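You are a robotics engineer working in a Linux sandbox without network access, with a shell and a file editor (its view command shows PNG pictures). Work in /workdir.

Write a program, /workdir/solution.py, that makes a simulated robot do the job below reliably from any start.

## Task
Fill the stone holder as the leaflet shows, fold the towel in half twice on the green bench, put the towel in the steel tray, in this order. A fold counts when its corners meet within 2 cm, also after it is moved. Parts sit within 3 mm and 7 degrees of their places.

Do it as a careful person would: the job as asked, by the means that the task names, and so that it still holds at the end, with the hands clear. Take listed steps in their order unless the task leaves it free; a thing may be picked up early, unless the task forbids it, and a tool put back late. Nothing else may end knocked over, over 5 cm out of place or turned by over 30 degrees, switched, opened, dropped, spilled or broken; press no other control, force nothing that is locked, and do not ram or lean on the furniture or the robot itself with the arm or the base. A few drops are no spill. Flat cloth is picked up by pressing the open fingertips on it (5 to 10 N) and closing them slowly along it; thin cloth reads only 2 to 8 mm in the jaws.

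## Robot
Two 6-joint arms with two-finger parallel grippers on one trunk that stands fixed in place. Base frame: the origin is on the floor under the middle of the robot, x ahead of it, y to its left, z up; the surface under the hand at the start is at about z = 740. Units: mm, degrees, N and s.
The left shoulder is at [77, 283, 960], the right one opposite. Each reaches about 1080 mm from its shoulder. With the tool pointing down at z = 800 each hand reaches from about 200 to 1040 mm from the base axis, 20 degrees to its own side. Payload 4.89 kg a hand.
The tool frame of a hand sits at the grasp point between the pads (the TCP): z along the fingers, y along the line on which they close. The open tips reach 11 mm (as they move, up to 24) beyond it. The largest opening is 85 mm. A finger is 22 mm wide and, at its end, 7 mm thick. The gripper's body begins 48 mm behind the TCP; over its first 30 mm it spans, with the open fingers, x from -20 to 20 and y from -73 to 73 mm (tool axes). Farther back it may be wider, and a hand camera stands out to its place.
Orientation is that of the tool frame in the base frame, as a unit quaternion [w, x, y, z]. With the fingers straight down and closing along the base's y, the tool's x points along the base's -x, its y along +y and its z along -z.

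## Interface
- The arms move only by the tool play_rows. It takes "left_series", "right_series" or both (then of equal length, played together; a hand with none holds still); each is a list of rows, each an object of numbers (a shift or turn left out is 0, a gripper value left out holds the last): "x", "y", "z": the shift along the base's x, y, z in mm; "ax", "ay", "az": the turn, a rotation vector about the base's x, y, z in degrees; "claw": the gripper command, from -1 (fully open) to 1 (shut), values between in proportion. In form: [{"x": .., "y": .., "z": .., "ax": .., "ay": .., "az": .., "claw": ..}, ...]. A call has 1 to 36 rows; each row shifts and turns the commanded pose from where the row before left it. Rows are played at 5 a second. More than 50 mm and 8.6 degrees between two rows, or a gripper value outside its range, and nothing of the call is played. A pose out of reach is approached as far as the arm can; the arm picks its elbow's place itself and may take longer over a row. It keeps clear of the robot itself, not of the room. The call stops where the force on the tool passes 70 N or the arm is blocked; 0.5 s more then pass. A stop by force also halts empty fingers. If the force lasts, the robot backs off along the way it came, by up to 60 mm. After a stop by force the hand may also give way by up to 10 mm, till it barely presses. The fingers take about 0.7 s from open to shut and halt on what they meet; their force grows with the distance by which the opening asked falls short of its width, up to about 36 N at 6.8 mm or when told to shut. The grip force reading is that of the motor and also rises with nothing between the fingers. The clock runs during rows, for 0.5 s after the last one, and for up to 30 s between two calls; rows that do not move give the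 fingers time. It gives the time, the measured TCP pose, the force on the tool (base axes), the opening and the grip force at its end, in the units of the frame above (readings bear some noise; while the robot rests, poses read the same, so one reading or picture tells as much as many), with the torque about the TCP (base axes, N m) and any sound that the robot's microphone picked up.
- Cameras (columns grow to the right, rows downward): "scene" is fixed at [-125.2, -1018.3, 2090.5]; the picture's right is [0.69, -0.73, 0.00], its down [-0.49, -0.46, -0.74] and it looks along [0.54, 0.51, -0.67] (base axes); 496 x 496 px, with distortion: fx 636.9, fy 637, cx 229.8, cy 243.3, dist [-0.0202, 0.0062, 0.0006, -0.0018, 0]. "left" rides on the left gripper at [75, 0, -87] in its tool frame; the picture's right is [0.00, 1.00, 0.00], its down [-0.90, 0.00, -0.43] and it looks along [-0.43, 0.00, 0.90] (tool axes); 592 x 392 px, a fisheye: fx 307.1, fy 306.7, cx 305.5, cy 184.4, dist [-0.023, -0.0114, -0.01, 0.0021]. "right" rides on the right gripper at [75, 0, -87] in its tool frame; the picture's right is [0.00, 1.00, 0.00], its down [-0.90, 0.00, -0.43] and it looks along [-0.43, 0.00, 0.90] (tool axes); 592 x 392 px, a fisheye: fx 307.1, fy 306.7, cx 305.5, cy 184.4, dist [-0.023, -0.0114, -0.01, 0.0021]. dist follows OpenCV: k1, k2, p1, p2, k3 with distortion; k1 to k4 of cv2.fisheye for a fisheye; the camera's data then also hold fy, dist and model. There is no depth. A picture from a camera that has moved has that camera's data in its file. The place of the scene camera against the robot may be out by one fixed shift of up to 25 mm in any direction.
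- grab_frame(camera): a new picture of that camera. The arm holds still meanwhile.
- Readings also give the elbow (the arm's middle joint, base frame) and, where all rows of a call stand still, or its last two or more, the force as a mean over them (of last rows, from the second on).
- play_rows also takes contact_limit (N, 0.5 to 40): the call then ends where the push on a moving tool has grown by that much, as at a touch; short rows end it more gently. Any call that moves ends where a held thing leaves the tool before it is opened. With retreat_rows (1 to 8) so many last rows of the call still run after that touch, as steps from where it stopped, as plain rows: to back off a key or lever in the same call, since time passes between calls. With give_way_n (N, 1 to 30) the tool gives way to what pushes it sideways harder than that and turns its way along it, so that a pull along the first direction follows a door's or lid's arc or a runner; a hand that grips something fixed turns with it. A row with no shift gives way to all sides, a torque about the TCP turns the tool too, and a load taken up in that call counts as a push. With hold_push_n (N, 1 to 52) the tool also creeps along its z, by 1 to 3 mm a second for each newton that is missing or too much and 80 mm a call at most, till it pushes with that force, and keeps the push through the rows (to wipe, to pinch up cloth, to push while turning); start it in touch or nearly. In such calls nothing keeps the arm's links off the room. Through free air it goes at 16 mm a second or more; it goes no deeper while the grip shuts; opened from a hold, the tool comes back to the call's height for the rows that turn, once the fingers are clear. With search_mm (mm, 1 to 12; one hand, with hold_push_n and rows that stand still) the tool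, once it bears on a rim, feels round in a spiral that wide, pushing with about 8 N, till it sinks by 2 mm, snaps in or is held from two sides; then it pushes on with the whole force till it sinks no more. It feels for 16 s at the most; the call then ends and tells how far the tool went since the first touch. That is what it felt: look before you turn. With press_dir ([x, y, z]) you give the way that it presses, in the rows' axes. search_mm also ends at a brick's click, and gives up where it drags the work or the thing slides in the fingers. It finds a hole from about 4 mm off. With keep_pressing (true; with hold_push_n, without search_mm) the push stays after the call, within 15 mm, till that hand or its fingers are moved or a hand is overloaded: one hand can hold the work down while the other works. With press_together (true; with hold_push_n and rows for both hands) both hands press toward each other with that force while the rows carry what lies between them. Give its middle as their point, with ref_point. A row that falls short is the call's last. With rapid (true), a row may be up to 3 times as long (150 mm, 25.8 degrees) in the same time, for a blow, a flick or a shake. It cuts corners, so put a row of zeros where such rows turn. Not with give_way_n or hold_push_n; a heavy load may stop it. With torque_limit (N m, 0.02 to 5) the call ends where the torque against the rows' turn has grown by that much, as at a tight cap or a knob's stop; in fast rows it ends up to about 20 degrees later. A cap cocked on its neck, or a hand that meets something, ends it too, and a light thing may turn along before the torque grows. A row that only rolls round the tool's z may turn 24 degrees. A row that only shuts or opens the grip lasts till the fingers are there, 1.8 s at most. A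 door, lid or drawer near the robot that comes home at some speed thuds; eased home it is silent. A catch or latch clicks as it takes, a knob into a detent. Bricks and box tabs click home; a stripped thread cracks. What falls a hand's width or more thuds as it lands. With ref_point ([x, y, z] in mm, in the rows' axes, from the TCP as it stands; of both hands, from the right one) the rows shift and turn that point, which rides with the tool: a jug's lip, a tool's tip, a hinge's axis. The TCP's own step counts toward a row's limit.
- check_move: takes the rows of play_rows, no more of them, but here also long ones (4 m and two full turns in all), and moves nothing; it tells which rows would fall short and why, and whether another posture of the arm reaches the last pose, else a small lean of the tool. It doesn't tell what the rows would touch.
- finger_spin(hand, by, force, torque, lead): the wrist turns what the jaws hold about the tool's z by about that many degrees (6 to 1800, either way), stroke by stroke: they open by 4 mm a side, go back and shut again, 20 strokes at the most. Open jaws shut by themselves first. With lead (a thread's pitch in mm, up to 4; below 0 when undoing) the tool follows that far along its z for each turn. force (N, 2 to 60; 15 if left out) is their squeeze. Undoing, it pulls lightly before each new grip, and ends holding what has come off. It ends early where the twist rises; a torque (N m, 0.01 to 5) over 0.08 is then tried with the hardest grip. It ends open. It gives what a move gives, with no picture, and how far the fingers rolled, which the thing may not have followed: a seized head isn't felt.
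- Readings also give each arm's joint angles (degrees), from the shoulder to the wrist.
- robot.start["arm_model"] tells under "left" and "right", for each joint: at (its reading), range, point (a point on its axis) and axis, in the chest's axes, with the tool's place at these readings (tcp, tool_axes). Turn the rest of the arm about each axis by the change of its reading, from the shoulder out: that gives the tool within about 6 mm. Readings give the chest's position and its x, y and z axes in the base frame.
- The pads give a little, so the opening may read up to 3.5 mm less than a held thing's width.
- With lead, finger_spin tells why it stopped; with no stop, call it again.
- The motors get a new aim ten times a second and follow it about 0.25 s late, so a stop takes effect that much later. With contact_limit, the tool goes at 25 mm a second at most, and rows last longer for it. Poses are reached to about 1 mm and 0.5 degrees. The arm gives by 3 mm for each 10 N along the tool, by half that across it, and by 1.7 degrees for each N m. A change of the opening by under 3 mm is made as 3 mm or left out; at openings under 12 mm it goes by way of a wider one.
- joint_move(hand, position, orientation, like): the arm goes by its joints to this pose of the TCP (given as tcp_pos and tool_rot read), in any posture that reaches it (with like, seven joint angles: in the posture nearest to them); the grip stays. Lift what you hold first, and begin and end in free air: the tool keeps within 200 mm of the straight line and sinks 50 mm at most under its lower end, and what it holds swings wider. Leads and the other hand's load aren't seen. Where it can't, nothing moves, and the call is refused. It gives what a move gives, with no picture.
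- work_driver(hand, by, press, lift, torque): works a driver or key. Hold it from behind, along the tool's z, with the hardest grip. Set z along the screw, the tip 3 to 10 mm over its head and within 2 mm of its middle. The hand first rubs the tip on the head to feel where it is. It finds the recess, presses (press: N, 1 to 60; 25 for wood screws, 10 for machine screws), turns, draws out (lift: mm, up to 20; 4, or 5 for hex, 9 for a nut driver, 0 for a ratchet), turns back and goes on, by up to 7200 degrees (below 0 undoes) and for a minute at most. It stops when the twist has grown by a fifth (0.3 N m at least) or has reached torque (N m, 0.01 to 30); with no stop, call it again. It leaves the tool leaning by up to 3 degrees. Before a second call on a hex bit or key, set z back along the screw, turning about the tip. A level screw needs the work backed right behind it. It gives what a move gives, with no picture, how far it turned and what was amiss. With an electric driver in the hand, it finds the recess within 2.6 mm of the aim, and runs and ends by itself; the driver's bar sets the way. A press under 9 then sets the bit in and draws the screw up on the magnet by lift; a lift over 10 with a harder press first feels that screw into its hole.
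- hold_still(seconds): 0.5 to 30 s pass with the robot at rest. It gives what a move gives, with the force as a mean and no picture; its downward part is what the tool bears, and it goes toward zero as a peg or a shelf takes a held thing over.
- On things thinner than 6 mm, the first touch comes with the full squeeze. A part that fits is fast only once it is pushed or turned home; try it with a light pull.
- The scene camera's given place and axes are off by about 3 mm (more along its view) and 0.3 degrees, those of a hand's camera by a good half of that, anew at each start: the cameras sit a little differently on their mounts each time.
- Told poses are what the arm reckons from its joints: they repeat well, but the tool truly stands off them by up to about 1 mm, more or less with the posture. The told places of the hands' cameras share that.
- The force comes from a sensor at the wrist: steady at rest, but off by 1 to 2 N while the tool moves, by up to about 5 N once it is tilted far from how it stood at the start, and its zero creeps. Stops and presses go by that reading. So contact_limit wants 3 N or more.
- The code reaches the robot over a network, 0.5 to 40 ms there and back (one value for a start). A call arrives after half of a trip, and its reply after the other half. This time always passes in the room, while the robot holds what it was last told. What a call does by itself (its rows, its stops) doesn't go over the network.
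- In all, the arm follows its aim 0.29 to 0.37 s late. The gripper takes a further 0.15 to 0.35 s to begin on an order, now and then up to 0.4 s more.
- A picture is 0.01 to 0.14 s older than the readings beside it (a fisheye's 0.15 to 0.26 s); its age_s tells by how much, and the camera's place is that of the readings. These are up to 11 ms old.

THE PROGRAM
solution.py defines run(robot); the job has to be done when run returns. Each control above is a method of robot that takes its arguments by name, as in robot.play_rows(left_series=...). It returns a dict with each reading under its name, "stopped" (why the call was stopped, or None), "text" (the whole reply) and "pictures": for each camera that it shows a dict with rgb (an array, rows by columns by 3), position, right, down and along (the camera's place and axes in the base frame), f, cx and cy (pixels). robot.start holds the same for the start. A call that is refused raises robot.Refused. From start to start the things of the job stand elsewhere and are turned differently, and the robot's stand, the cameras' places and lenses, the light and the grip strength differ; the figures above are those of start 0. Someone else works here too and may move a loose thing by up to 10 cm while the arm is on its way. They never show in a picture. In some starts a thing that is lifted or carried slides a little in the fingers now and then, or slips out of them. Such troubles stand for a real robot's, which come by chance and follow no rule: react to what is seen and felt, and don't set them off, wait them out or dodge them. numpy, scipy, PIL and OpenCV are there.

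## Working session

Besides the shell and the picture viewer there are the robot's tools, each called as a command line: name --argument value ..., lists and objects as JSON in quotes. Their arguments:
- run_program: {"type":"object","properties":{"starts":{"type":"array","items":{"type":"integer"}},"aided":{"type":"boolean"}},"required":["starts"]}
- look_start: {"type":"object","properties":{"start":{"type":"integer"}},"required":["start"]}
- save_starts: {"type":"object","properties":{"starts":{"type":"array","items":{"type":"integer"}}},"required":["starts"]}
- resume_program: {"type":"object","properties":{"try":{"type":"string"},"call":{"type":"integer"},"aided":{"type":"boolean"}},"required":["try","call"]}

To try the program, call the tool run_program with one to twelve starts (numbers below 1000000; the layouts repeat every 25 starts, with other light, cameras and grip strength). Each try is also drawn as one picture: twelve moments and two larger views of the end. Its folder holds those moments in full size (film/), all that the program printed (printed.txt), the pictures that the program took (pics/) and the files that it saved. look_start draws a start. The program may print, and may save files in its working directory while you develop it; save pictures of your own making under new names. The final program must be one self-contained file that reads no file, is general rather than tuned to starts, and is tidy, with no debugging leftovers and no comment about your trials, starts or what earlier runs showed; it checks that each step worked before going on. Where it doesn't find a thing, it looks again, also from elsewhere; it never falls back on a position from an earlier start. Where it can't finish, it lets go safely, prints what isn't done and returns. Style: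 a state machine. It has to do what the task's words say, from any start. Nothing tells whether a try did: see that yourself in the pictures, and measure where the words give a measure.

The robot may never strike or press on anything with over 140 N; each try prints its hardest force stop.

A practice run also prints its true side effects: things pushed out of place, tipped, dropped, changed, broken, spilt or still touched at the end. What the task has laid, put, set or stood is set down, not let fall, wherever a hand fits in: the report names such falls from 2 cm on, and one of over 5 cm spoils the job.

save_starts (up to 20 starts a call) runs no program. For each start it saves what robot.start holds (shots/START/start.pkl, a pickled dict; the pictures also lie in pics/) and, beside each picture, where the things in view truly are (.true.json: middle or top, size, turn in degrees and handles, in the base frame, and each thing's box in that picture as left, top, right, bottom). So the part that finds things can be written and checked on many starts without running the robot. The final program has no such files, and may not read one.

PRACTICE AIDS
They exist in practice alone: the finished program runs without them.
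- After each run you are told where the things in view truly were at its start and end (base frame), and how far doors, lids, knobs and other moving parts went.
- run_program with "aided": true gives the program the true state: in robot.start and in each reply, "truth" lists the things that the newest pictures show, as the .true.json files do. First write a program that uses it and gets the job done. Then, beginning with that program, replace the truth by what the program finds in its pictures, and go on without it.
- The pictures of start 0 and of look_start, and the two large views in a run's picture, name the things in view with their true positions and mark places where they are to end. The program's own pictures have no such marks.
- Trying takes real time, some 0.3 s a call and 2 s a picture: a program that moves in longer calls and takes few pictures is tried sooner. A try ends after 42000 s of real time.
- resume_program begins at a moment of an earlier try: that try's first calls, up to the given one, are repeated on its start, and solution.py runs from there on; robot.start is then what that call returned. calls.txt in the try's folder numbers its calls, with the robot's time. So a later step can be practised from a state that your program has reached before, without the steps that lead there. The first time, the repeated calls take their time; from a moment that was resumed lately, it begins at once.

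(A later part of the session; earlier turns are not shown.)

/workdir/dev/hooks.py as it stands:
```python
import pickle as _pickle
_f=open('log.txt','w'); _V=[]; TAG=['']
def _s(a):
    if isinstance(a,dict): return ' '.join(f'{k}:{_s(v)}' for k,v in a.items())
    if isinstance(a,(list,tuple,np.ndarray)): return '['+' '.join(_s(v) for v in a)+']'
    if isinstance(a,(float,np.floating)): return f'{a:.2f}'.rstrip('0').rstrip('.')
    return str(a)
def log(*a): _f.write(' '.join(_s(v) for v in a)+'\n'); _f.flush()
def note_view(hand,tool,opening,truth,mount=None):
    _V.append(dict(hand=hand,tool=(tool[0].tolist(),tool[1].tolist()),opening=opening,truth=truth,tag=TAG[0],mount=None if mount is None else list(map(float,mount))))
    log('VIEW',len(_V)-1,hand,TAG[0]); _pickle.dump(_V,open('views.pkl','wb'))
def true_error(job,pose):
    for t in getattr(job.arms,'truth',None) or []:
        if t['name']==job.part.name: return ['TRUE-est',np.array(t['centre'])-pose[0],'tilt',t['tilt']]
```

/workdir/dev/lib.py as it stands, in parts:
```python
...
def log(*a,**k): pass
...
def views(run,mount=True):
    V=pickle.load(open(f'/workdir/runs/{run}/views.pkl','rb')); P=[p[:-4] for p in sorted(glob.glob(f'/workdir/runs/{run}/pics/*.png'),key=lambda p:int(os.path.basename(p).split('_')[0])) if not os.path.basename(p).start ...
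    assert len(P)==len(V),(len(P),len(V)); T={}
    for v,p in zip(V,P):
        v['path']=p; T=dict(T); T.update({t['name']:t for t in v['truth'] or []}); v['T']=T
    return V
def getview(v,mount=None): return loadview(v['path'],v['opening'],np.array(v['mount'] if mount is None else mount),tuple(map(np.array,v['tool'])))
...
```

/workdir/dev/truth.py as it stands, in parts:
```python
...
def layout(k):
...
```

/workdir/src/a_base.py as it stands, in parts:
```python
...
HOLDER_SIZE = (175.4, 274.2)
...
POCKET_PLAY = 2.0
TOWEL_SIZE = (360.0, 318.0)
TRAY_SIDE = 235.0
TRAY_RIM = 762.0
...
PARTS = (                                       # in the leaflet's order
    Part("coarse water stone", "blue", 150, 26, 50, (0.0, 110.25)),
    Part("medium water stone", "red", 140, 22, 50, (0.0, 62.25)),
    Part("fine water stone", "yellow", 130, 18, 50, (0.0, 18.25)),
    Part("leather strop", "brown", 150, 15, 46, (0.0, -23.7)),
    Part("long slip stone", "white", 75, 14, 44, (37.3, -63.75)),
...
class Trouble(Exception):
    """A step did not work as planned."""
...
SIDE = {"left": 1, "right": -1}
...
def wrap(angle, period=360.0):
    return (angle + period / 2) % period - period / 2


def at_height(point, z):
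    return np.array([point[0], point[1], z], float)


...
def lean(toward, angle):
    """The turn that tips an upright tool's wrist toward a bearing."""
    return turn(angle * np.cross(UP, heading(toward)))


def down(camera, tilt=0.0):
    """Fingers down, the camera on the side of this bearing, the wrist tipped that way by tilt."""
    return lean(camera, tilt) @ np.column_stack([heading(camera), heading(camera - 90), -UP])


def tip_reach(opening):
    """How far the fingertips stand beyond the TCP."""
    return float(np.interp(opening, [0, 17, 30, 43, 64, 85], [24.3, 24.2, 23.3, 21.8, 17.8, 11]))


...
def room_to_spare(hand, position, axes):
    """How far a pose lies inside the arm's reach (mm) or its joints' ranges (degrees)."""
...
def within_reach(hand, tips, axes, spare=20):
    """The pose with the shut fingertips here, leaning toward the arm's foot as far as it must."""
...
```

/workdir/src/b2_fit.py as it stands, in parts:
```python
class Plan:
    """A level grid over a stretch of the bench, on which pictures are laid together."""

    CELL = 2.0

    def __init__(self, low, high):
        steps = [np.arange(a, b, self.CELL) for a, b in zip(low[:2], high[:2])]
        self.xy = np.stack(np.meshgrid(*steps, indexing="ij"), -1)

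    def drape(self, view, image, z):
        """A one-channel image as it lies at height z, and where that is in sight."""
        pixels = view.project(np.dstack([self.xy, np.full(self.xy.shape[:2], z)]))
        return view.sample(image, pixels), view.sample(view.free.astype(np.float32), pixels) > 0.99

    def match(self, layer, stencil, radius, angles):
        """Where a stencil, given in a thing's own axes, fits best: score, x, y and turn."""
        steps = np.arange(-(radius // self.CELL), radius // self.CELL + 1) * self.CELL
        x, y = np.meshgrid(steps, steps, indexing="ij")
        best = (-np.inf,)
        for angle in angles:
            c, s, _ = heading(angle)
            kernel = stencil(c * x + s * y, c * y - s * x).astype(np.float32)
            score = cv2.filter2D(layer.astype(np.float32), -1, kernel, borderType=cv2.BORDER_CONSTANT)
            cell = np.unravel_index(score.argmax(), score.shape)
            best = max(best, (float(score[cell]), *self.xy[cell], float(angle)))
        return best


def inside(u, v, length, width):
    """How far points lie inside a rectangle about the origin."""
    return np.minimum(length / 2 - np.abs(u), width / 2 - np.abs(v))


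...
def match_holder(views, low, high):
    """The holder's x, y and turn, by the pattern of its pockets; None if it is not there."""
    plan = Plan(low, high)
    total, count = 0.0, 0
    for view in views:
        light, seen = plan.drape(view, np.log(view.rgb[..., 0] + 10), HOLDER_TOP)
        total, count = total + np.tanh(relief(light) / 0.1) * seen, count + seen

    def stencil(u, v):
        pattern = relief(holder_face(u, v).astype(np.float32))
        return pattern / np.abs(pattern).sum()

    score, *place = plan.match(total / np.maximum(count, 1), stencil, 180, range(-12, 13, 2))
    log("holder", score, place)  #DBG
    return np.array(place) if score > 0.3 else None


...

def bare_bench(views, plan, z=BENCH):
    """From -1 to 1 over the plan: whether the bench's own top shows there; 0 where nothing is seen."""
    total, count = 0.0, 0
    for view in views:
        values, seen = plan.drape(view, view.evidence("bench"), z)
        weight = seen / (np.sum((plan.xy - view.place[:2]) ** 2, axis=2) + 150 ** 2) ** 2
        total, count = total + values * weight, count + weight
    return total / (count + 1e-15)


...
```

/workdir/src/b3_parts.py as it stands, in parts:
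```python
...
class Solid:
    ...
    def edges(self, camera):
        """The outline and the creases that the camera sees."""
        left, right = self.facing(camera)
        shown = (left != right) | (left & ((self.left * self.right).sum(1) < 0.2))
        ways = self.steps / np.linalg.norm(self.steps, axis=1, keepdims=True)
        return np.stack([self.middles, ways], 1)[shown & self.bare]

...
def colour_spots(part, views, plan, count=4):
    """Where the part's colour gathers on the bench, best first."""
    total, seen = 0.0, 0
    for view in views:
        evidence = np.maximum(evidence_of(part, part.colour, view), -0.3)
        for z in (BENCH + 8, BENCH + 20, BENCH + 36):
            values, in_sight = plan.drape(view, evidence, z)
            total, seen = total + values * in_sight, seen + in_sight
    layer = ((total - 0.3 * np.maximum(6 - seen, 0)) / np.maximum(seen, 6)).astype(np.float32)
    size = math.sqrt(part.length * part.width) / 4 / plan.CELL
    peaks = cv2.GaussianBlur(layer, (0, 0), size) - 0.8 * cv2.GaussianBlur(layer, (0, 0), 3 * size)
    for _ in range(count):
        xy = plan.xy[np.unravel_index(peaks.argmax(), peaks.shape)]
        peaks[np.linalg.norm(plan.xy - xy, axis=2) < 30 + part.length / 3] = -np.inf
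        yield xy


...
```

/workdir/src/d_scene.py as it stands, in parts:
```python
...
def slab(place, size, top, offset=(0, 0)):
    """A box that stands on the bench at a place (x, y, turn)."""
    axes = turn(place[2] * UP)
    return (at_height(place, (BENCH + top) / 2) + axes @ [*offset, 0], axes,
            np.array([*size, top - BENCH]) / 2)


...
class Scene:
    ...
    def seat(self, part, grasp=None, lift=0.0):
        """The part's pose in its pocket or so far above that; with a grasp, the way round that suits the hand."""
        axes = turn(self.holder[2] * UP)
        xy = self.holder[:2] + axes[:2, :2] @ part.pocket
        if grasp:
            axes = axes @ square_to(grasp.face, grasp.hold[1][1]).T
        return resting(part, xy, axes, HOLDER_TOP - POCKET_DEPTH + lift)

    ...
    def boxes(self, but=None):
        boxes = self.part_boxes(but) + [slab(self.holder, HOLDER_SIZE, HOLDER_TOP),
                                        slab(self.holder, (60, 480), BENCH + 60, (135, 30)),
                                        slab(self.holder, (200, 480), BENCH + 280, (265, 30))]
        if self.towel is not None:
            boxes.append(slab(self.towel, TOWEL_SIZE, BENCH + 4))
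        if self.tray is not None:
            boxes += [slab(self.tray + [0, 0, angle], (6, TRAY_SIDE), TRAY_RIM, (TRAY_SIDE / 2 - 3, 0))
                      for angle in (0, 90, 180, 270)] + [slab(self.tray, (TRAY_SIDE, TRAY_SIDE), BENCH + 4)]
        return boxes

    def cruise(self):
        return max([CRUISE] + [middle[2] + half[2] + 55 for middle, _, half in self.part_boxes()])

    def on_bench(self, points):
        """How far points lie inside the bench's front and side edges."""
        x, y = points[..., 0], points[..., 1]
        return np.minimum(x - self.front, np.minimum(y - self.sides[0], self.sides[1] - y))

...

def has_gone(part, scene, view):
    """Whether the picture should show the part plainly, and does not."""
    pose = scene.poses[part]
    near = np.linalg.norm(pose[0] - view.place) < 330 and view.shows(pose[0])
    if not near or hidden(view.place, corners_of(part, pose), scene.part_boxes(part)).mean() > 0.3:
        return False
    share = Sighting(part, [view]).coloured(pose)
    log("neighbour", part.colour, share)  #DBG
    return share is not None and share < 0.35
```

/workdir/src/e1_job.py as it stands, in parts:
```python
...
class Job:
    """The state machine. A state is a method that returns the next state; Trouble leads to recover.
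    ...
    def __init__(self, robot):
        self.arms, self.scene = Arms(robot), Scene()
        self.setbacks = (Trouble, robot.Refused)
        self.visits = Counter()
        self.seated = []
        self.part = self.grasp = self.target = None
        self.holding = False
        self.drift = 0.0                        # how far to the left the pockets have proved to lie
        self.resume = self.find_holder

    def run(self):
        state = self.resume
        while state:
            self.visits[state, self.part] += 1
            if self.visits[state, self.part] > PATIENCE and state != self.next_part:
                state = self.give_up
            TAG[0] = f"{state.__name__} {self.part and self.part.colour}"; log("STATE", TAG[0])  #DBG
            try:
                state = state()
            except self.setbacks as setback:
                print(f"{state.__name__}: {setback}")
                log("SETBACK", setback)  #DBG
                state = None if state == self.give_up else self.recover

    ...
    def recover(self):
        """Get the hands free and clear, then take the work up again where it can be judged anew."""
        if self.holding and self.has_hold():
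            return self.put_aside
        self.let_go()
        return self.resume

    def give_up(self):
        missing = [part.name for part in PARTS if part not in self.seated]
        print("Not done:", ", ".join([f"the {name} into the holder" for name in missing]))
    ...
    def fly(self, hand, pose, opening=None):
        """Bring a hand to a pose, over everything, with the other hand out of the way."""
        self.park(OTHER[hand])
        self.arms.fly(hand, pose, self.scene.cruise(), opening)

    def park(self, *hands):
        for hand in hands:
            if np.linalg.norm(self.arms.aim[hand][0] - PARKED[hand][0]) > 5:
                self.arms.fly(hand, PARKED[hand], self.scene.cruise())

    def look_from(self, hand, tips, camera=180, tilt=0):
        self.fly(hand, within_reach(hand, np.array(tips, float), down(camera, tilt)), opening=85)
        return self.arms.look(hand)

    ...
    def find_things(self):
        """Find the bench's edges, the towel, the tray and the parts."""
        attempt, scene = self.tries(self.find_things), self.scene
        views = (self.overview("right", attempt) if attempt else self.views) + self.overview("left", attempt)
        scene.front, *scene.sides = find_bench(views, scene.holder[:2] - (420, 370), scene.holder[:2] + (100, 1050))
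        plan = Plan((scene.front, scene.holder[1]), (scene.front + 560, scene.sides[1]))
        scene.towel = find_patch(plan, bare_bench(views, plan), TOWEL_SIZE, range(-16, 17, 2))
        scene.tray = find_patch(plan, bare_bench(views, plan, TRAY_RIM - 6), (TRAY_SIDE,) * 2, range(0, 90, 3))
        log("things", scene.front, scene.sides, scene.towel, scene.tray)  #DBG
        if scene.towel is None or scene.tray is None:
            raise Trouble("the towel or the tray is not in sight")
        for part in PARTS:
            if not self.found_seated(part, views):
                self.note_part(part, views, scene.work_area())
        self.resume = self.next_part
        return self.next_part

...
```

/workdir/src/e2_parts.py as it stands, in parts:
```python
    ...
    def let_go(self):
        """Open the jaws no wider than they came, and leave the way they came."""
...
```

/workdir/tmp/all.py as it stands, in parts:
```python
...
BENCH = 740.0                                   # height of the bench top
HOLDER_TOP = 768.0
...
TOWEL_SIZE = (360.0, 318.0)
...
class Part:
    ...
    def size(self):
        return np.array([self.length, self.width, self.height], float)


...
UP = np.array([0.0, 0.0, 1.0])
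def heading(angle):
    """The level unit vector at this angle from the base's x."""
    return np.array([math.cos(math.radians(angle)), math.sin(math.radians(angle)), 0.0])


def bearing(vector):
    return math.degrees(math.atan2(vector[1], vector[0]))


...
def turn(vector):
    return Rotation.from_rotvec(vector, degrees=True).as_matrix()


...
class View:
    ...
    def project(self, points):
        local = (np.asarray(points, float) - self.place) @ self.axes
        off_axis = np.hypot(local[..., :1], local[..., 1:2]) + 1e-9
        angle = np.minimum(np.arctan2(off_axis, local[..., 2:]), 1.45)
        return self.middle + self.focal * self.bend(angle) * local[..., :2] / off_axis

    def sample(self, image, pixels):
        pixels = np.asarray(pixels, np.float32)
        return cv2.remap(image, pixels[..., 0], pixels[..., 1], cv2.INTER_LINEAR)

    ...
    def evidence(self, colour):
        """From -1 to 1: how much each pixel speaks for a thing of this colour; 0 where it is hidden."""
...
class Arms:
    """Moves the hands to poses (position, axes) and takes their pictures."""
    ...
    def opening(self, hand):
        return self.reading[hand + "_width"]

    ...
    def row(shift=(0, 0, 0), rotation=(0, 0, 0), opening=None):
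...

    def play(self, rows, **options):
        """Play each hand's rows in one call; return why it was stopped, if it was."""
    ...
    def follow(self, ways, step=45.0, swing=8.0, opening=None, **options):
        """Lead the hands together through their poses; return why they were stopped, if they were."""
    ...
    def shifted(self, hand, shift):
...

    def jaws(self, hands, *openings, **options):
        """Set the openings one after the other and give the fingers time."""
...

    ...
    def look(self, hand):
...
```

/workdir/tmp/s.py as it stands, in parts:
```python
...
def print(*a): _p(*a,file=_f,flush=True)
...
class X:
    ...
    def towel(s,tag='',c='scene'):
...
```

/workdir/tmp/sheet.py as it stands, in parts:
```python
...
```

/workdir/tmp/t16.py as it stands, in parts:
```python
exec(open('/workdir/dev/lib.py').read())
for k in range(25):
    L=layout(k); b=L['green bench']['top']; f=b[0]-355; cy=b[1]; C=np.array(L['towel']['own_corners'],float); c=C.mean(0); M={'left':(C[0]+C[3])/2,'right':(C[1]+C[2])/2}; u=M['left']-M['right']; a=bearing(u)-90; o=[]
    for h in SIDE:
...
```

```bash
cd /workdir; ls runs/028_start6/pics/*.png | xargs -n1 basename | tr '\n' ' '; grep -E "^(TOWEL|depth|grip|close)" runs/028_start6/log.txt | cut -c1-210 | head -22; python3 tmp/sheet.py tmp/a.png 3 0.8 $(ls runs/028_start6/pics/*.png | grep -v "/000" | grep -v scene | head -9)
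```

```text
000_left.png 000_right.png 000_scene.png 001_scene.png 014_right.png 025_left.png 033_left.png 036_left.png 037_right.png 043_left.png 053_left.png 062_left.png 067_left.png TOWEL start {'centre': [855, 130, 742], 'top_z': 759.0, 'own_corners': [[678, 286, 741], [678, -26, 741], [1033, -25, 741], [1033, 286, 742]], 'lies_open': 0.96}
close l [856.6 265.2 765. ] [  0.1   0.1 -90. ] w 2.4 g 43.3 F [-1.3, 0.3, 7.0]  t 16.2
close r [855.8  -4.8 765.3] [-0.3 -0.3 90.2] w 2.4 g 42.8 F [-0.8, -0.5, 5.2]  t 16.2
TOWEL end1 {'centre': [789, 131, 742], 'top_z': 748.0, 'own_corners': [[872, 292, 741], [873, -26, 741], [874, -30, 743], [874, 288, 744]], 'lies_open': 0.5}
TOWEL end1 {'centre': [770, 106, 741], 'top_z': 746.0, 'own_corners': [[609, 187, 739], [925, 196, 741], [928, 196, 743], [613, 189, 743]], 'lies_open': 0.51}
depth {'left': np.float64(21.449226688461305), 'right': np.float64(18.076801965798847)} 1.452513589683749
grip l [614.3 173.5 761.2] [ 20.7 -50.3 -90.6] w 2.4 g 42.5 F [-3.4, 1.0, 4.9]  t 60.7
grip r [613.5  25.5 759.8] [-19.5 -50.7  93.1] w 3.3 g 42.4 F [-8.3, -0.8, 3.0]  t 60.7
TOWEL pull2 {'centre': [673, 106, 746], 'top_z': 785.0, 'own_corners': [[524, 185, 783], [827, 198, 741], [829, 199, 743], [524, 185, 785]], 'lies_open': 0.49}
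TOWEL f2 {'centre': [733, 110, 762], 'top_z': 844.0, 'own_corners': [[740, 195, 844], [828, 197, 741], [830, 199, 743], [741, 196, 844]], 'lies_open': 0.27}
TOWEL end2 {'centre': [756, 110, 744], 'top_z': 756.0, 'own_corners': [[830, 198, 746], [830, 197, 741], [833, 198, 743], [831, 199, 744]], 'lies_open': 0.26}
TOWEL end2 {'centre': [819, 197, 743], 'top_z': 756.0, 'own_corners': [[751, 106, 746], [751, 106, 741], [748, 105, 743], [750, 104, 744]], 'lies_open': 0.26}
close l [875.9 276.5 766.7] [ -0.2  -0.2 -36.6] w 2.1 g 42.6 F [0.4, -0.3, 7.2]  t 105.7
TOWEL down3 {'centre': [935, 466, 748], 'top_z': 765.0, 'own_corners': [[903, 374, 750], [905, 343, 745], [902, 342, 747], [895, 368, 749]], 'lies_open': 0.28}
TOWEL end3 {'centre': [935, 465, 748], 'top_z': 762.0, 'own_corners': [[902, 374, 750], [904, 342, 745], [902, 342, 747], [895, 368, 749]], 'lies_open': 0.28}
```

View /workdir/tmp/a.png

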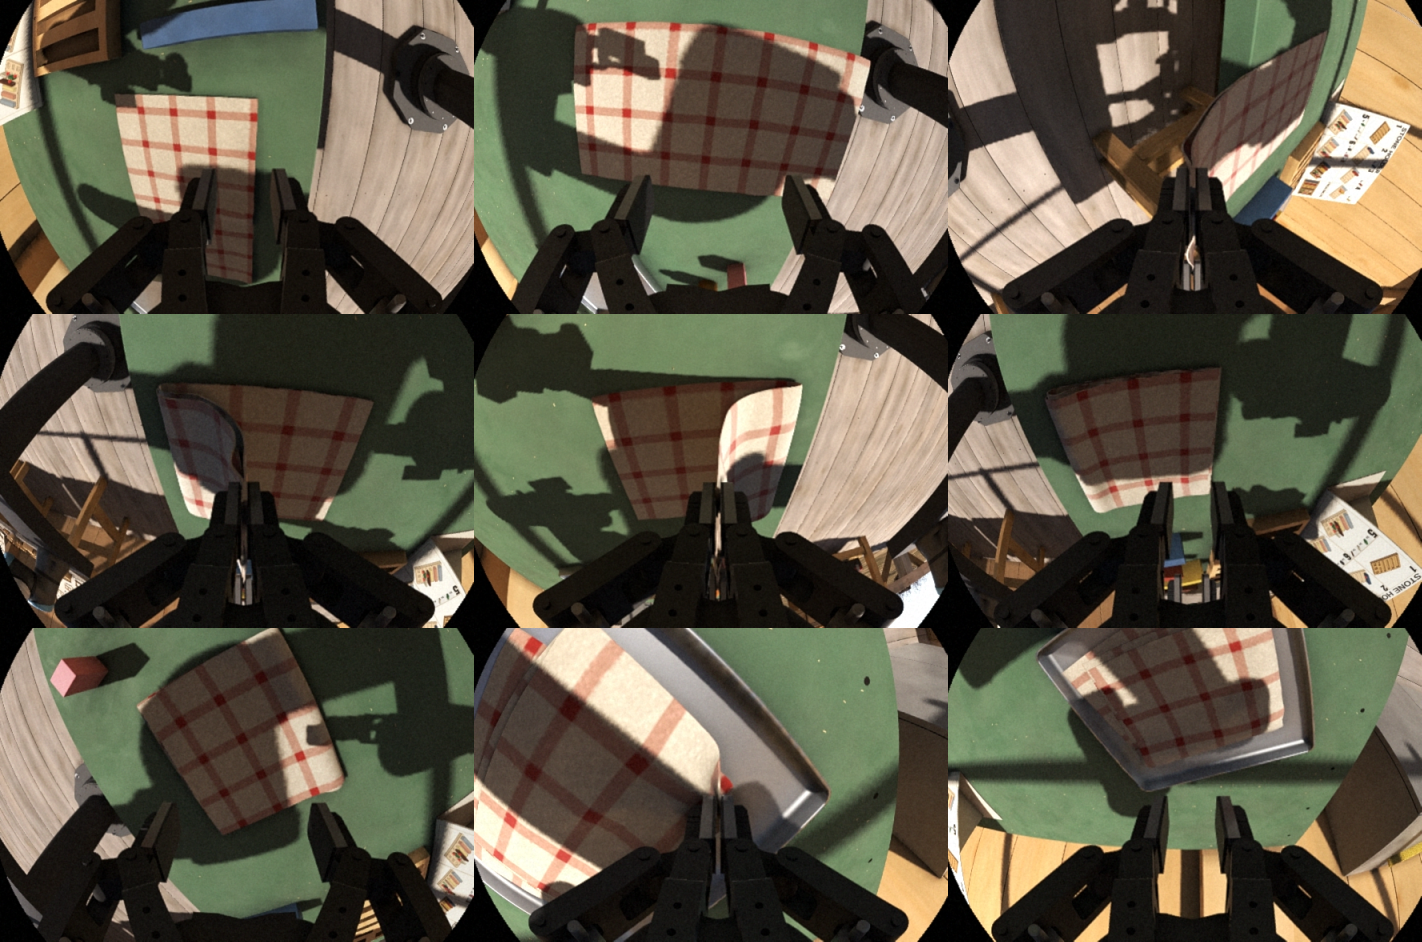

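```bash
cd /workdir; grep -c "STOP.*left the tool" runs/0[12]*/log.txt runs/030*/log.txt | grep -v ":0" | tr '\n' ' '; echo; grep -h -B1 "STOP.*left the tool" runs/02[2-9]*/log.txt runs/030*/log.txt | cut -c1-170 | head -12; awk '/^def run/{f=1} f' runs/030_start31/solution.py; grep -h "^close" runs/029*/log.txt runs/030*/log.txt | cut -c1-90
```

```text
runs/010_start31/log.txt:1 runs/013_start6/log.txt:1 runs/014_start31/log.txt:1 runs/015_start131/log.txt:1 runs/016_start31/log.txt:1 runs/017_start6/log.txt:1 runs/025_start6/log.txt:1 runs/027_start6/log.txt:3 
twist l [785.6  89.4 761.1] [  0.1  -0.2 -24.8] w 60.9 g 3.6 F [0.6, -0.2, 12.5]  t 83.3
STOP stopped in row 3 (left hand): the held thing left the tool; the commanded pose is now the measured one
--
twist l [790.7 124.1 750.7] [-0.4 -0.1 89.8] w 87.3 g 4.3 F [0.2, 0.0, 9.4]  t 40.8
STOP stopped in row 3 (left hand): the held thing left the tool; the commanded pose is now the measured one
--
twist l [790.6 125.3 756.9] [-0.2  0.1  5. ] w 71.1 g 2.9 F [0.4, -0.8, 9.5]  t 73.8
STOP stopped in row 3 (left hand): the held thing left the tool; the commanded pose is now the measured one
--
twist l [790.7 124.2 748.8] [ -0.4   0.  101.5] w 87.6 g 3.2 F [-0.5, -0.6, 8.6]  t 85.0
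STOP stopped in row 3 (left hand): the held thing left the tool; the commanded pose is now the measured one
def run(robot):
    x=X(robot); t=x.towel('end2','left'); T=np.array([934,474,744.]); b=67
    v=dict(ax=132,p=11,q=8,w=36,high=60,stop=92); print(v)
    drag(x,t,T,b,**v)
close l [879.7 286.6 766.6] [-0.3  0.   5.4] w 2.1 g 43.2 F [0.9, -0.7, 6.0]  t 106.1
close l [871.7 289.8 766.5] [-0.3 -0.1  8.4] w 2.1 g 27.7 F [1.3, -1.6, 6.7]  t 101.7
```

```bash
cd /workdir; python3 - <<'EOF'
s=open('src/b2_fit.py').read()
a=s.index("    def drape(self"); b=s.index("    def match(self")
s=s[:a]+s[b:]
s=s.replace('''class Plan:''','''def drape(view, image, xy, z):
    """A one-channel image as it lies at height z on a grid of points, and where that is in sight."""
    pixels = view.project(np.dstack([xy, np.full(xy.shape[:2], z)]))
    return view.sample(image, pixels), view.sample(view.free.astype(np.float32), pixels) > 0.99


class Plan:''')
s=s.replace("plan.drape(view, np.log(view.rgb[..., 0] + 10), HOLDER_TOP)","drape(view, np.log(view.rgb[..., 0] + 10), plan.xy, HOLDER_TOP)")
a=s.index("def bare_bench(")
s=s[:a]+'''def seen_from_above(views, images, xy, z):
    """The images laid together on a grid, each counting most beneath its camera; 0 where nothing is seen."""
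    total, count = 0.0, 0
    for view, image in zip(views, images):
        values, seen = drape(view, image, xy, z)
        weight = seen / (np.sum((xy - view.place[:2]) ** 2, axis=2) + 120 ** 2) ** 2
        total, count = total + values * weight, count + weight
    return total / (count + 1e-15)


def bare_bench(views, xy, z=BENCH):
    """From -1 to 1 on a grid of points: whether the bench's own top shows there."""
    return seen_from_above(views, [view.evidence("bench") for view in views], xy, z)


def find_bench(views, low, high):
    """The bench's front, right and left edges."""
    plan = Plan(low, high)
    bare = bare_bench(views, plan.xy)
    from_front = (bare[:, bare.mean(0) > 0].mean(1) + 0.5).cumsum()
    front = from_front.argmin()
    from_right = (bare[front:front + 100].mean(0) + 0.3).cumsum()
    right = from_right[:len(from_right) // 2].argmin()
    left = right + from_right[right:].argmax()
    return plan.xy[front, 0, 0] + 1, plan.xy[0, right, 1] + 1, plan.xy[0, left, 1] + 1


def find_patch(plan, bare, size, angles):
    """A rectangle of this size that covers the bench: its x, y and turn, or None."""
    def stencil(u, v):
        depth = inside(u, v, *size)
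        within, around = (depth > 2) & (depth < 40), (depth < -2) & (depth > -14)
        return (around / around.sum() - within / within.sum()) / 2

    score, *place = plan.match(bare, stencil, np.hypot(*size) / 2 + 16, angles)
    log("patch", size, score, place)  #DBG
    return np.array(place) if score > 0.5 else None


def patch_corners(place, size):
    """A rectangle's corners, counterclockwise from that at its own -x, -y."""
    own = np.array([[-1, -1], [1, -1], [1, 1], [-1, 1]]) * np.array(size) / 2
    return place[:2] + own @ turn(place[2] * UP)[:2, :2].T


def patch_place(corners):
    """The x, y and turn of the rectangle that these corners make, and its size."""
    along = (corners[1] + corners[2] - corners[0] - corners[3]) / 2
    across = (corners[2] + corners[3] - corners[0] - corners[1]) / 2
    place = np.r_[corners.mean(0), bearing(along + [across[1], -across[0]])]
    return place, np.linalg.norm([along, across], axis=1)


def bench_begins(views, start, end, reach, z):
    """Where the bare bench begins on the right of a line: places along the line and how far out."""
    way = heading(bearing(end - start))[:2]
    along, out = np.arange(10, np.linalg.norm(end - start) - 9, 3), np.arange(-reach - 5, reach + 5.1, 0.5)
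    bare = bare_bench(views, start + along[:, None, None] * way + out[:, None] * [way[1], -way[0]], z)
    step = cv2.filter2D(bare, -1, np.sign(np.arange(-10, 11))[None] / 20)[:, 10:-10]
    found = step.max(1) > 0.6
    return along[found], out[10:-10][step.argmax(1)][found]


def trace_side(views, start, end, reach, z):
    """The lines (point, direction) that a patch's side follows near its start and its end; None if it is not seen."""
    along, out = bench_begins(views, start, end, reach, z)
    length, way = np.linalg.norm(end - start), heading(bearing(end - start))[:2]
    if len(along) < 0.3 * length / 3:
        return None
    lines = []
    for at in (0, length):
        near = 0.03 + np.exp(-((along - at) / 90) ** 2)
        slope, offset = 0.0, np.median(out)
        for scale in (6, 3, 1.5, 1.5):
            miss = (out - offset - slope * (along - at)) / scale
            slope, offset = np.polyfit(along - at, out, 1, w=np.sqrt(near / (1 + miss ** 2)))
        right = np.array([way[1], -way[0]])
        lines.append((start + at * way + offset * right, way + slope * right))
    return lines


def trace_patch(views, corners, z, reaches=(20, 7)):
    """The corners of a patch on the bench, from a guess. A side that is not seen goes with the opposite one."""
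    for reach in reaches:
        sides = [trace_side(views, corners[k], corners[(k + 1) % 4], reach, z) for k in range(4)]
        for k in range(4):
            if sides[k] is None and sides[k - 2] is None:
                return None
            if sides[k] is None:
                across = (corners[k] - corners[k - 1] + corners[(k + 1) % 4] - corners[k - 2]) / 2
                sides[k] = [(point + across, way) for point, way in sides[k - 2][::-1]]
        corners = np.array([crossing(sides[k - 1][1], sides[k][0]) for k in range(4)])
    return corners


def crossing(first, second):
    return first[0] + first[1] * np.linalg.solve(np.column_stack([first[1], -second[1]]), second[0] - first[0])[0]
'''
open('src/b2_fit.py','w').write(s)
s=open('src/b3_parts.py').read().replace("plan.drape(view, evidence, z)","drape(view, evidence, plan.xy, z)"); open('src/b3_parts.py','w').write(s)
s=open('src/e1_job.py').read().replace("bare_bench(views, plan)","bare_bench(views, plan.xy)").replace("bare_bench(views, plan, TRAY","bare_bench(views, plan.xy, TRAY"); open('src/e1_job.py','w').write(s)
EOF
cat > tmp/t17.py <<'EOF'
exec(open('/workdir/dev/lib.py').read())
for r in sorted(glob.glob('runs/03[123]*'))[int(sys.argv[1])::2]:
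    V=views(r[5:]); L=layout(int(r.split('start')[1])); b=L['green bench']['top']; f=b[0]-355
    W=[getview(v) for v in V[:18] if v['hand']=='left' and v['tool'][0][2]>1000]; m=[v for v in V if v['hand']=='right'][-1]['mount']; R=[getview(v,m) for v in V[:4]]
    C=np.array(L['towel']['own_corners'],float)[[1,2,3,0],:2]; pl,size=patch_place(C)
    c=trace_patch(W,patch_corners(pl+[5,-6,2],TOWEL_SIZE),742); a,o=bench_begins(R[2:],np.array([f,b[1]-500.]),np.array([f,b[1]-100.]),15,740)
    a2,o2=bench_begins(W[:],np.array([f,b[1]-100.]),np.array([f,b[1]+200.]),15,740)
    print(r,(c-C).round(1).tolist(),patch_place(c)[1].round(1),'front',len(o),np.median(o) if len(o) else 0,len(o2),np.median(o2))
EOF
export OMP_NUM_THREADS=1; (timeout 550 python3 tmp/t17.py 0 > tmp/o0 2>&1 & sleep 1; timeout 550 python3 tmp/t17.py 1 > tmp/o1 2>&1; wait); cat tmp/o0 tmp/o1
```

```text
runs/031_start0 [[-0.8, -3.5], [2.8, -5.4], [1.2, -5.8], [-1.5, -5.0]] [358.2 310.6] front 0 0 94 -2.5
runs/032_start105 [[-3.3, -0.1], [-0.1, -6.0], [-1.0, -4.6], [-3.2, -3.7]] [357.7 309.9] front 0 0 94 -5.5
runs/032_start160 [[-4.2, 2.3], [-4.1, -2.5], [-4.3, -3.8], [-4.7, -3.1]] [355.3 307.7] front 0 0 94 -4.5
runs/032_start217 [[-5.0, -10.0], [-2.9, -10.8], [-3.6, -4.1], [-4.8, -4.2]] [356.7 317.7] front 0 0 94 -7.0
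runs/032_start27 [[-8.0, 0.5], [-4.7, 0.3], [-5.9, 0.4], [-7.6, -0.5]] [357.5 311.1] front 0 0 94 -7.0
runs/033_start160 [[-2.8, 3.0], [-1.0, -1.1], [-1.7, -1.8], [-3.2, -1.6]] [356.6 308.4] front 0 0 94 -3.25
runs/031_start13 [[-2.4, -0.8], [2.2, -4.3], [2.6, -2.0], [-1.1, -0.2]] [358.6 312.4] front 0 0 94 -0.5
runs/032_start132 [[-4.4, -0.5], [-0.1, -1.0], [0.3, -1.1], [-4.0, -0.4]] [358.5 311.6] front 0 0 74 -2.0
runs/032_start190 [[-2.9, -0.4], [-2.3, -0.5], [-3.8, -2.5], [-4.8, -2.7]] [356.1 308.9] front 0 0 94 -2.5
runs/032_start248 [[-2.5, 1.2], [-1.7, 0.9], [-2.3, -0.5], [-3.5, -1.4]] [355.6 309. ] front 0 0 94 -2.5
runs/032_start53 [[-2.1, -3.0], [1.0, -3.9], [-0.2, -4.4], [-2.3, -3.8]] [357.6 310.9] front 0 0 73 0.0
runs/033_start9 [[-3.3, 6.9], [0.5, -0.7], [0.5, 0.4], [-1.1, 0.7]] [357.4 306.5] front 0 0 94 -2.0
```

```bash
cd /workdir; cat > src/e3_towel.py <<'EOF'
    # ------------------------------------------------------------ the towel

    def see_towel(self):
        """Measure how the towel lies, and choose what it needs next."""
        self.resume = self.see_towel
        views = self.towel_views(self.misses)
        for folds in (self.folds, self.folds - 1):
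            corners = find_towel(views, self.scene.towel, folds) if folds >= 0 else None
            if corners is not None:
                break
        else:
            self.misses += 1
            raise Trouble("the towel does not lie as it should")
        self.misses, self.folds, self.corners = 0, folds, corners
        self.scene.towel = patch_place(corners)[0]
        log("towel", folds, corners, patch_place(corners), true_towel(self))  #DBG
        if folds == 0:
            return self.first_fold
        if folds == 1:
            self.scene.front = front_edge(views, self.scene.front, self.scene.towel[1])
            overhang = self.scene.front - corners[2:, 0]
            log("overhang", self.scene.front, overhang)  #DBG
            square = abs(wrap(self.scene.towel[2] - 90)) < 4 and np.abs(overhang - OVERHANG).max() < 7
            return self.second_fold if square else self.turn_strip
        return self.line_up

    def towel_views(self, attempt):
        """Pictures from nearly straight above the towel's four quarters; from higher up if it was missed."""
        corners = patch_corners(self.scene.towel, TOWEL_SIZES[self.folds])
        (near, right), (far, left) = corners.min(0) + 40, corners.max(0) - 40
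        near, far = np.clip([near, far - 50], self.scene.front + 20, self.scene.front + 250)
        spread = 50 * min(attempt, 2)
        spots = (near, left + spread), (near, right - spread), (far, right - spread), (far, left + spread)
        return [self.look_from("left", (x + 75 - spread, y, 945 + spread)) for x, y in spots]

    def has_cloth(self, *hands):
        return all(0.9 < self.arms.opening(hand) < 12 for hand in hands)

    def press(self, spots, opening, force):
        """Set the open fingertips down on the cloth. spots: for each hand, the place of the tips and its axes."""
        def above(height):
            return {hand: [(tips + height * UP - tip_reach(opening) * axes[:, 2], axes)]
                    for hand, (tips, axes) in spots.items()}

        for hand, (pose,) in above(110).items():
            self.arms.fly(hand, pose, self.scene.cruise(), opening)
        self.arms.follow(above(50))
        self.arms.follow(above(9), step=25)
        self.on_cloth = list(spots)
        self.arms.play({hand: [Arms.row()] * 6 for hand in spots}, hold_push_n=force, press_dir=[0, 0, -1])

    def pinch(self, spots, force):
        """Gather a pleat of cloth between the fingertips."""
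        self.press(spots, 36, force)
        self.arms.jaws(spots, 28, 21, 13, 0, hold_push_n=force, press_dir=[0, 0, -1])
        if not self.has_cloth(*spots):
            raise Trouble("the fingers did not catch the towel")

    def lead_cloth(self, ways, step=20):
        """Lead the hands that hold the towel through their poses, as long as they do hold it."""
        for _ in range(4):
            first, way = next(iter(ways.items()))
            points = np.array([self.arms.aim[first][0]] + [pose[0] for pose in way])
            stopped = self.arms.follow(ways, step=step, swing=6)
            if not self.has_cloth(*ways):
                break
            if not stopped:
                return
            off = np.linalg.norm(points - self.arms.aim[first][0], axis=1)
            leg = (off[:-1] + off[1:] - np.linalg.norm(np.diff(points, axis=0), axis=1)).argmin()
            ways = {hand: poses[leg:] for hand, poses in ways.items()}
        raise Trouble("the towel slipped or was caught")

    def leave_cloth(self, opening=None, ways=None):
        """Open the jaws and leave the towel, straight up unless the ways are given."""
        hands, self.on_cloth = self.on_cloth, []
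        if opening:
            self.arms.jaws(hands, opening, opening)
        self.arms.follow(ways or {hand: [self.arms.shifted(hand, 70 * UP)] for hand in hands}, step=20)

    def first_fold(self):
        """Lift the towel by its middle line so that it hangs doubled, and lay it down toward the robot."""
        scene, corners = self.scene, self.corners
        ends = {"right": corners[:2].mean(0), "left": corners[2:].mean(0)}
        middle, yaw = corners.mean(0), bearing(ends["left"] - ends["right"]) - 90
        half = np.linalg.norm(ends["left"] - ends["right"]) / 2 - 20

        def hands(xy, height, yaw=0.0, tilt=0.0, apart=half + 2):
            return {hand: (at_height(xy, BENCH + 1 + height) + side * apart * heading(yaw + 90),
                           lean(yaw + 180, tilt) @ down(yaw + 90 * side)) for hand, side in SIDE.items()}

        def ways(*stations):
            return {hand: [within_reach(hand, *station[hand]) for station in stations] for hand in SIDE}

        self.pinch({hand: upright_enough(hand, *spot) for hand, spot in hands(middle, 0, yaw, apart=half).items()}, 6)
        end, top = np.array([scene.front + 80, np.mean(scene.sides)]), TOWEL_SIZES[1][0] + 3
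        start = end + [1.2 * (top - 10), 0]
        self.folds, scene.towel = 1, np.r_[end + [TOWEL_SIZES[1][0] / 2 - 8, 0], 0]
        self.lead_cloth(ways(hands(middle, 100, yaw), hands(0.7 * middle + 0.3 * start, top + 10, yaw / 2, 9),
                             hands(start, top + 10, tilt=18)), step=25)
        self.lead_cloth(ways(*[hands(start + share * (end - start), top + share * (10 - top), tilt=18 + 2 * share)
                               for share in np.linspace(0, 1, 4)]))
        self.leave_cloth(30, ways(hands(end - [22, 0], 40, tilt=20), hands(end - [22, 0], 130, tilt=10)))
        return self.see_towel

    def shove(self, goal):
        """Slide and turn the folded towel to a place with two fingertips on its middle."""
        place = self.scene.towel
        swing = (goal[2] - place[2]) * 1.09         # the cloth lags behind the fingers by this much
        cameras = place[2] + np.arange(-720, 721, 180 if self.folds == 1 else 90)
        camera = cameras[np.abs(cameras + swing / 2 - 166).argmin()]
        self.park("right")
        self.press({"left": (at_height(place, BENCH + 5 + 4 * self.folds), down(camera))}, 70, 5)
        shift = at_height(goal - place, 0)
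        count = math.ceil(min(36, max(abs(swing) / 5.5, np.linalg.norm(shift) / 10, 4)))
        self.scene.towel = goal
        self.arms.play({"left": [Arms.row(shift / count, swing / count * UP)] * count},
                       hold_push_n=5, press_dir=[0, 0, -1])
        self.leave_cloth()
        return self.see_towel

    def turn_strip(self):
        """Turn the doubled towel so that one end stands out over the bench's edge, its spine on the right."""
        length = patch_place(self.corners)[1][1]
        return self.shove(np.array([self.scene.front - OVERHANG + length / 2, np.mean(self.scene.sides) - 30, 90]))

    def second_fold(self):
        """Take the overhanging end by its faces, draw it back and fold it over onto the far end."""
        arms, scene = self.arms, self.scene
        far, near, half = self.corners[:2], self.corners[[3, 2]], patch_place(self.corners)[1][1] / 2
        yaw = bearing((far - near).sum(0))
        bite = min(20, (scene.front - near[:, 0]).min() - 2)

        def ways(edge, *stations):
            """Stations are given from an end of the towel (right and left corner): ahead, height, tilt."""
            ahead, inward = heading(yaw), at_height(edge[1] - edge[0], 0) / np.linalg.norm(edge[1] - edge[0])
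            found = {}
            for (hand, side), corner in zip((("right", -1), ("left", 1)), edge):
                turns = [lean(yaw + 180, tilt) @ down(yaw + 90 * side, 20) for _, _, tilt in stations]
                found[hand] = [(at_height(corner, BENCH + height) + distance * ahead - side * 23 * inward
                                - tip_reach(0) * axes[:, 2], axes) for (distance, height, _), axes in zip(stations, turns)]
            return found

        for hand in ("left", "right"):
            arms.fly(hand, ways(near, (bite - 65, 90, 32))[hand][0], scene.cruise(), opening=44)
        arms.follow(ways(near, (bite - 55, 7, 45)))
        arms.follow(ways(near, (bite, 7, 45)), step=20)
        self.on_cloth = list(SIDE)
        arms.jaws(SIDE, 34, 24, 14, 0, 0)
        if not self.has_cloth(*SIDE):
            self.leave_cloth(44, ways(near, (bite - 55, 7, 45), (bite - 65, 90, 32)))
            raise Trouble("the fingers did not catch the towel's end")
        self.lead_cloth(ways(near, (bite - 15, 22, 45), (bite - 95, 35, 45)))
        far, flap = far - 96 * heading(yaw)[:2], half - bite
        self.folds, scene.towel = 2, np.r_[far.mean(0) - half / 2 * heading(yaw)[:2], yaw + 90]
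        self.lead_cloth(ways(far, (-half - 0.55 * flap, 80, 27), (-half, 128, 7), (-half + 0.5 * flap, 90, -7)))
        far = far_end([arms.look(hand) for hand in SIDE], far, yaw)
        log("far", far, true_towel(self))  #DBG
        far, home = far + 3 * heading(yaw + 90)[:2], -bite - 3
        self.lead_cloth(ways(far, (home - 20, 41, -12), (home, 16, -12)))
        self.leave_cloth(20, ways(far, (home + 25, 36, -6), (home + 25, 60, 0), (home - 20, 120, 10)))
        return self.see_towel

    def line_up(self):
        """Turn the folded towel's closed corner toward the tray, from where it can be drawn in."""
        self.course, goal = self.scene.run_up()
        place = self.scene.towel
        goal[2] = place[2] + wrap(goal[2] - place[2] + 20) - 20
        if abs(goal[2] - place[2]) < 10 and np.linalg.norm((goal - place)[:2]) < 25:
            return self.draw_in
        return self.shove(goal)

    def draw_in(self):
        """Pinch the closed corner and draw the towel, low, over the tray's rim."""
        yaw, course, tray = self.scene.towel[2], self.course, at_height(self.scene.tray, 0)
        spot = at_height(self.corners[3], BENCH + 5) + 12 * heading(yaw - 90) + 10 * heading(yaw)
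        self.pinch({"left": (spot, down(yaw - 90))}, 7)

        def way(*stations):
            return {"left": [within_reach("left", at_height(xy, BENCH + 1 + height), lean(course + 180, tilt) @ down(course + 132))
                             for xy, height, tilt in stations]}

        ahead, end = heading(yaw + CLOSED_CORNER), tray + 98 * heading(course)
        self.resume = self.check_tray
        self.lead_cloth(way((spot + 20 * ahead, 45, 0), (spot + 70 * ahead, 60, 0), (tray, 60, 7),
                            (end - 40 * heading(course), 48, 15), (end, 18, 15)), step=15)
        self.leave_cloth(26)
        return self.check_tray

    def check_tray(self):
        views = [self.look_from("left", at_height(self.scene.tray, 945) + (-30, y, 0)) for y in (-70, 70)]
        log("end", true_towel(self))  #DBG
        self.park(*SIDE)
        return None
EOF
cat > src/d2_towel.py <<'EOF'
def upright_enough(hand, tips, axes):
    """A spot for a pinch; where the arm must, it leans, but only so that both fingertips stay level."""
    for angle in range(0, 41, 2):
        leaning = lean(bearing(axes[:, 0]), angle) @ axes
        if room_to_spare(hand, tips - 22 * leaning[:, 2], leaning) > 12:
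            break
    return tips, leaning


def find_towel(views, expected, folds):
    """The corners of the towel near where it is expected, if it has the outline of so many folds."""
    size, z = TOWEL_SIZES[folds], BENCH + (2, 4, 7)[folds]
    plan = Plan(expected[:2] - 380, expected[:2] + 380)
    place = find_patch(plan, bare_bench(views, plan.xy, z), size, expected[2] + np.arange(-45, 46, 3))
    corners = None if place is None else trace_patch(views, patch_corners(place, size), z)
    if corners is None:
        return None
    off = np.linalg.norm(corners - patch_corners(patch_place(corners)[0], size), axis=1)
    log("outline", folds, off)  #DBG
    return corners if off.max() < 16 else None


def front_edge(views, guess, y):
    """The x of the bench's front edge about this y."""
    _, out = bench_begins(views, np.array([guess, y - 200]), np.array([guess, y + 200]), 12, BENCH)
    return guess + np.median(out) if len(out) > 15 else guess


def far_end(views, guess, yaw):
    """The right and left corner of the doubled towel's far end."""
    back = 70 * heading(yaw + 180)[:2]
    for reach in (18, 6):
        sides = [trace_side(views, *ends, reach, BENCH + 3)
                 for ends in ((guess[0] + back, guess[0]), guess, (guess[1], guess[1] + back))]
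        if None in sides:
            break
        guess = np.array([crossing(sides[0][1], sides[1][0]), crossing(sides[1][1], sides[2][0])])
    return guess
EOF
python3 - <<'EOF'
s=open('src/a_base.py').read()
s=s.replace("TOWEL_SIZE = (360.0, 318.0)\n","""TOWEL_SIZES = ((358.0, 313.0), (182.0, 319.0), (184.0, 163.0))   # flat, folded once and twice
CLOSED_CORNER = 138.5                           # bearing, in its own axes, of the folded towel's closed corner
OVERHANG = 23.0                                 # of the doubled towel over the bench's edge
""")
open('src/a_base.py','w').write(s)
s=open('src/d_scene.py').read().replace("slab(self.towel, TOWEL_SIZE,","slab(self.towel, TOWEL_SIZES[0],")
s=s.replace('''

def has_gone(''','''
    def run_up(self):
        """The bearing along which the folded towel is best drawn into the tray, and its place before that."""
        options = []
        for course in range(10, 130, 2):
            askew = abs(wrap(course - self.tray[2] - 45, 90))
            distance = 135 + TRAY_SIDE / 2 / math.cos(math.radians(45 - askew))
            place = np.r_[self.tray[:2] - distance * heading(course)[:2], course - CLOSED_CORNER]
            corners = patch_corners(place, TOWEL_SIZES[2])
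            room = min(self.on_bench(corners).min(), corners[:, 1].min() - self.holder[1] - HOLDER_SIZE[1] / 2 - 20,
                       *(room_to_spare("left", at_height(xy, BENCH + 130), down(180)) - 15 for xy in (place, corners[3])))
            options.append((askew + 3 * max(5 - room, 0), course, place))
        return min(options, key=lambda option: option[0])[1:]


def has_gone(''')
open('src/d_scene.py','w').write(s)
s=open('src/e1_job.py').read().replace("TOWEL_SIZE,","TOWEL_SIZES[0],")
s=s.replace("""        self.resume = self.find_holder

    def run""","""        self.folds = self.misses = 0
        self.corners = self.course = None
        self.on_cloth = []                      # the hands that touch or hold the towel
        self.resume = self.find_holder

    def run""")
s=s.replace("""        self.let_go()
        return self.resume
""","""        self.let_go()
        if self.on_cloth:
            self.leave_cloth(36)
        return self.resume
""").replace("and state != self.next_part:","and state not in (self.next_part, self.see_towel) or self.misses > 2:")
open('src/e1_job.py','w').write(s)
s=open('src/e2_parts.py').read().replace("""            return None
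        self.resume = self.next_part""","""            return self.see_towel
        self.resume = self.next_part""")
open('src/e2_parts.py','w').write(s)
EOF
mv src/d_scene.py src/d1_scene.py
cat >> dev/hooks.py <<'EOF'
def true_towel(job):
    for t in getattr(job.arms,'truth',None) or []:
        if t['name']=='towel':
            C=np.array(t['own_corners'],float); return ['TRUE',C,'top',t['top_z'],'spread',max(np.linalg.norm(a-b) for a in C for b in C),'f1',np.linalg.norm(C[0]-C[3]),np.linalg.norm(C[1]-C[2]),'outline',np.array(t['corners'])[:,:2] if 'corners' in t else None]
EOF
cat > dev/mkres.py <<'EOF'
"""python3 dev/mkres.py RUN... : writes dev/exp_res.py that starts at see_towel with the scene of those runs (keyed by left hand x at resume)"""
import sys,re,numpy as np
def nums(l): return [float(x) for x in re.findall(r'-?\d+\.?\d*',l)]
K={}
for r in sys.argv[1:]:
    L=open(f'/workdir/runs/{r}/log.txt').read().splitlines(); m=[nums(l) for l in L if l.startswith('measured')][-2:]; t=nums([l for l in L if l.startswith('things')][-1])
    K[r]=dict(holder=m[0][:3],right=m[0][4:10],left=m[1][4:10],front=t[0],sides=t[1:3],towel=t[3:6],tray=t[6:9])
open('/workdir/dev/exp_res.py','w').write(f'''KNOWN={K}
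def run(robot):
    job=Job(robot); sc=job.scene; job.arms.truth=robot.start.get('truth'); k=KNOWN[WHICH]
    sc.holder,sc.towel,sc.tray=(np.array(k[n]) for n in('holder','towel','tray')); sc.front,sc.sides=k['front'],k['sides']
    for h in SIDE: job.arms.mount[h]=np.array(k[h])
    for p in PARTS: sc.poses[p]=sc.seat(p); job.seated.append(p)
    job.resume=job.see_towel; SETUP(job); job.run()
def SETUP(job): pass
''')
EOF
python3 dev/mkres.py 033_start9 033_start160; echo "WHICH='033_start9'" > tmp/which.py; python3 dev/build.py dev/exp_res.py tmp/which.py
cat > tmp/t18.py <<'EOF'
exec(open('/workdir/tmp/t13.py').read().split("if __n"+"ame__")[0])
for k in range(25):
    sc=scene(k); b,p=sc.run_up(); print(k,b,round(abs(wrap(b-sc.tray[2]-45,90))),(p[:2]-[sc.front,np.mean(sc.sides)]).round(),end='; ')
EOF
python3 tmp/t18.py; tail -2 runs/033_start9/calls.txt | cut -c1-100; timeout 100 python3 dev/mock.py 9 2>&1 | tail -4 | cut -c1-200
```

```text
1770 lines
0 44 1 [129. 109.]; 1 56 1 [157. 121.]; 2 54 0 [114.  67.]; 3 66 0 [213.  76.]; 4 58 0 [173.  84.]; 5 52 1 [104.  87.]; 6 66 1 [185.  71.]; 7 108 0 [328.  80.]; 8 44 12 [100. 154.]; 9 34 7 [107. 157.]; 10 40 1 [138. 115.]; 11 38 5 [110. 204.]; 12 58 0 [143. 112.]; 13 50 1 [157. 128.]; 14 40 3 [111. 137.]; 15 34 9 [116. 217.]; 16 52 1 [ 95. 131.]; 17 46 11 [ 99. 110.]; 18 32 10 [112. 186.]; 19 72 0 [258.  40.]; 20 46 0 [109. 134.]; 21 62 0 [187. 116.]; 22 52 12 [96. 90.]; 23 42 9 [100. 183.]; 24 76 0 [232.  69.]; 513 743.3 s hold_still
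514 743.3 s grab_frame
first_fold: the fingers did not catch the towel
first_fold: the fingers did not catch the towel
Not done: 
mock ok t=238
```

resume_program --try "033_start9" --call 514 --aided true

```text
start 9: the program ran to its end; ended at 1152 s after 215 calls; force stops 0; side effects: none; picture: runs/034_start9/film.png
truly, at the start (base frame, mm): coarse water stone middle [713.0, -118.0, 765.0], turned -87.0 degrees; medium water stone middle [693.0, -272.0, 765.0], turned -89.0 degrees; fine water stone middle [794.0, -236.0, 765.0], turned -2.0 degrees; leather strop middle [675.0, -326.0, 763.0], turned -99.0 degrees; long slip stone middle [802.0, -458.0, 762.0], turned 29.0 degrees; short slip stone middle [656.0, -405.0, 762.0], turned -129.0 degrees; rubbing stone middle [692.0, 378.0, 767.0], turned 66.0 degrees; polishing bar middle [641.0, 458.0, 770.0], turned -93.0 degrees; honing oil flask middle [732.0, 297.0, 790.0], turned 45.0 degrees; towel middle [789.0, 68.0, 742.0], its own corners [[590.0, 193.0, 741.0], [637.0, -111.0, 742.0], [989.0, -57.0, 741.0], [940.0, 250.0, 742.0]], 96% lying open; green bench top [935.0, 80.0, 740.0], turned -90.0 degrees; cloth tray top [921.0, 396.0, 744.0], turned -108.0 degrees
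truly, at the end (base frame, mm): coarse water stone middle [896.0, -151.0, 773.0], turned -90.0 degrees; medium water stone middle [896.0, -200.0, 773.0], turned -91.0 degrees; fine water stone middle [896.0, -244.0, 773.0], turned -90.0 degrees; leather strop middle [895.0, -286.0, 771.0], turned -90.0 degrees; long slip stone middle [933.0, -325.0, 770.0], turned 90.0 degrees; short slip stone middle [846.0, -325.0, 770.0], turned -90.0 degrees; rubbing stone middle [837.0, -369.0, 775.0], turned 89.0 degrees; polishing bar middle [892.0, -369.0, 778.0], turned -91.0 degrees; honing oil flask middle [950.0, -371.0, 798.0], turned 11.0 degrees; towel middle [712.0, 57.0, 741.0], its own corners [[560.0, 138.0, 721.0], [867.0, 146.0, 741.0], [870.0, 147.0, 743.0], [557.0, 140.0, 730.0]], 49% lying open; green bench top [935.0, 80.0, 740.0], turned -90.0 degrees; cloth tray top [921.0, 396.0, 744.0], turned -108.0 degrees; wax tin middle [780.0, -800.0, 752.0], turned -90.0 degrees
second_fold: the fingers did not catch the towel's end
second_fold: the fingers did not catch the towel's end
second_fold: the fingers did not catch the towel's end
second_fold: the fingers did not catch the towel's end
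second_fold: the fingers did not catch the towel's end
second_fold: the fingers did not catch the towel's end
second_fold: the fingers did not catch the towel's end
second_fold: the fingers did not catch the towel's end
Not done:
```

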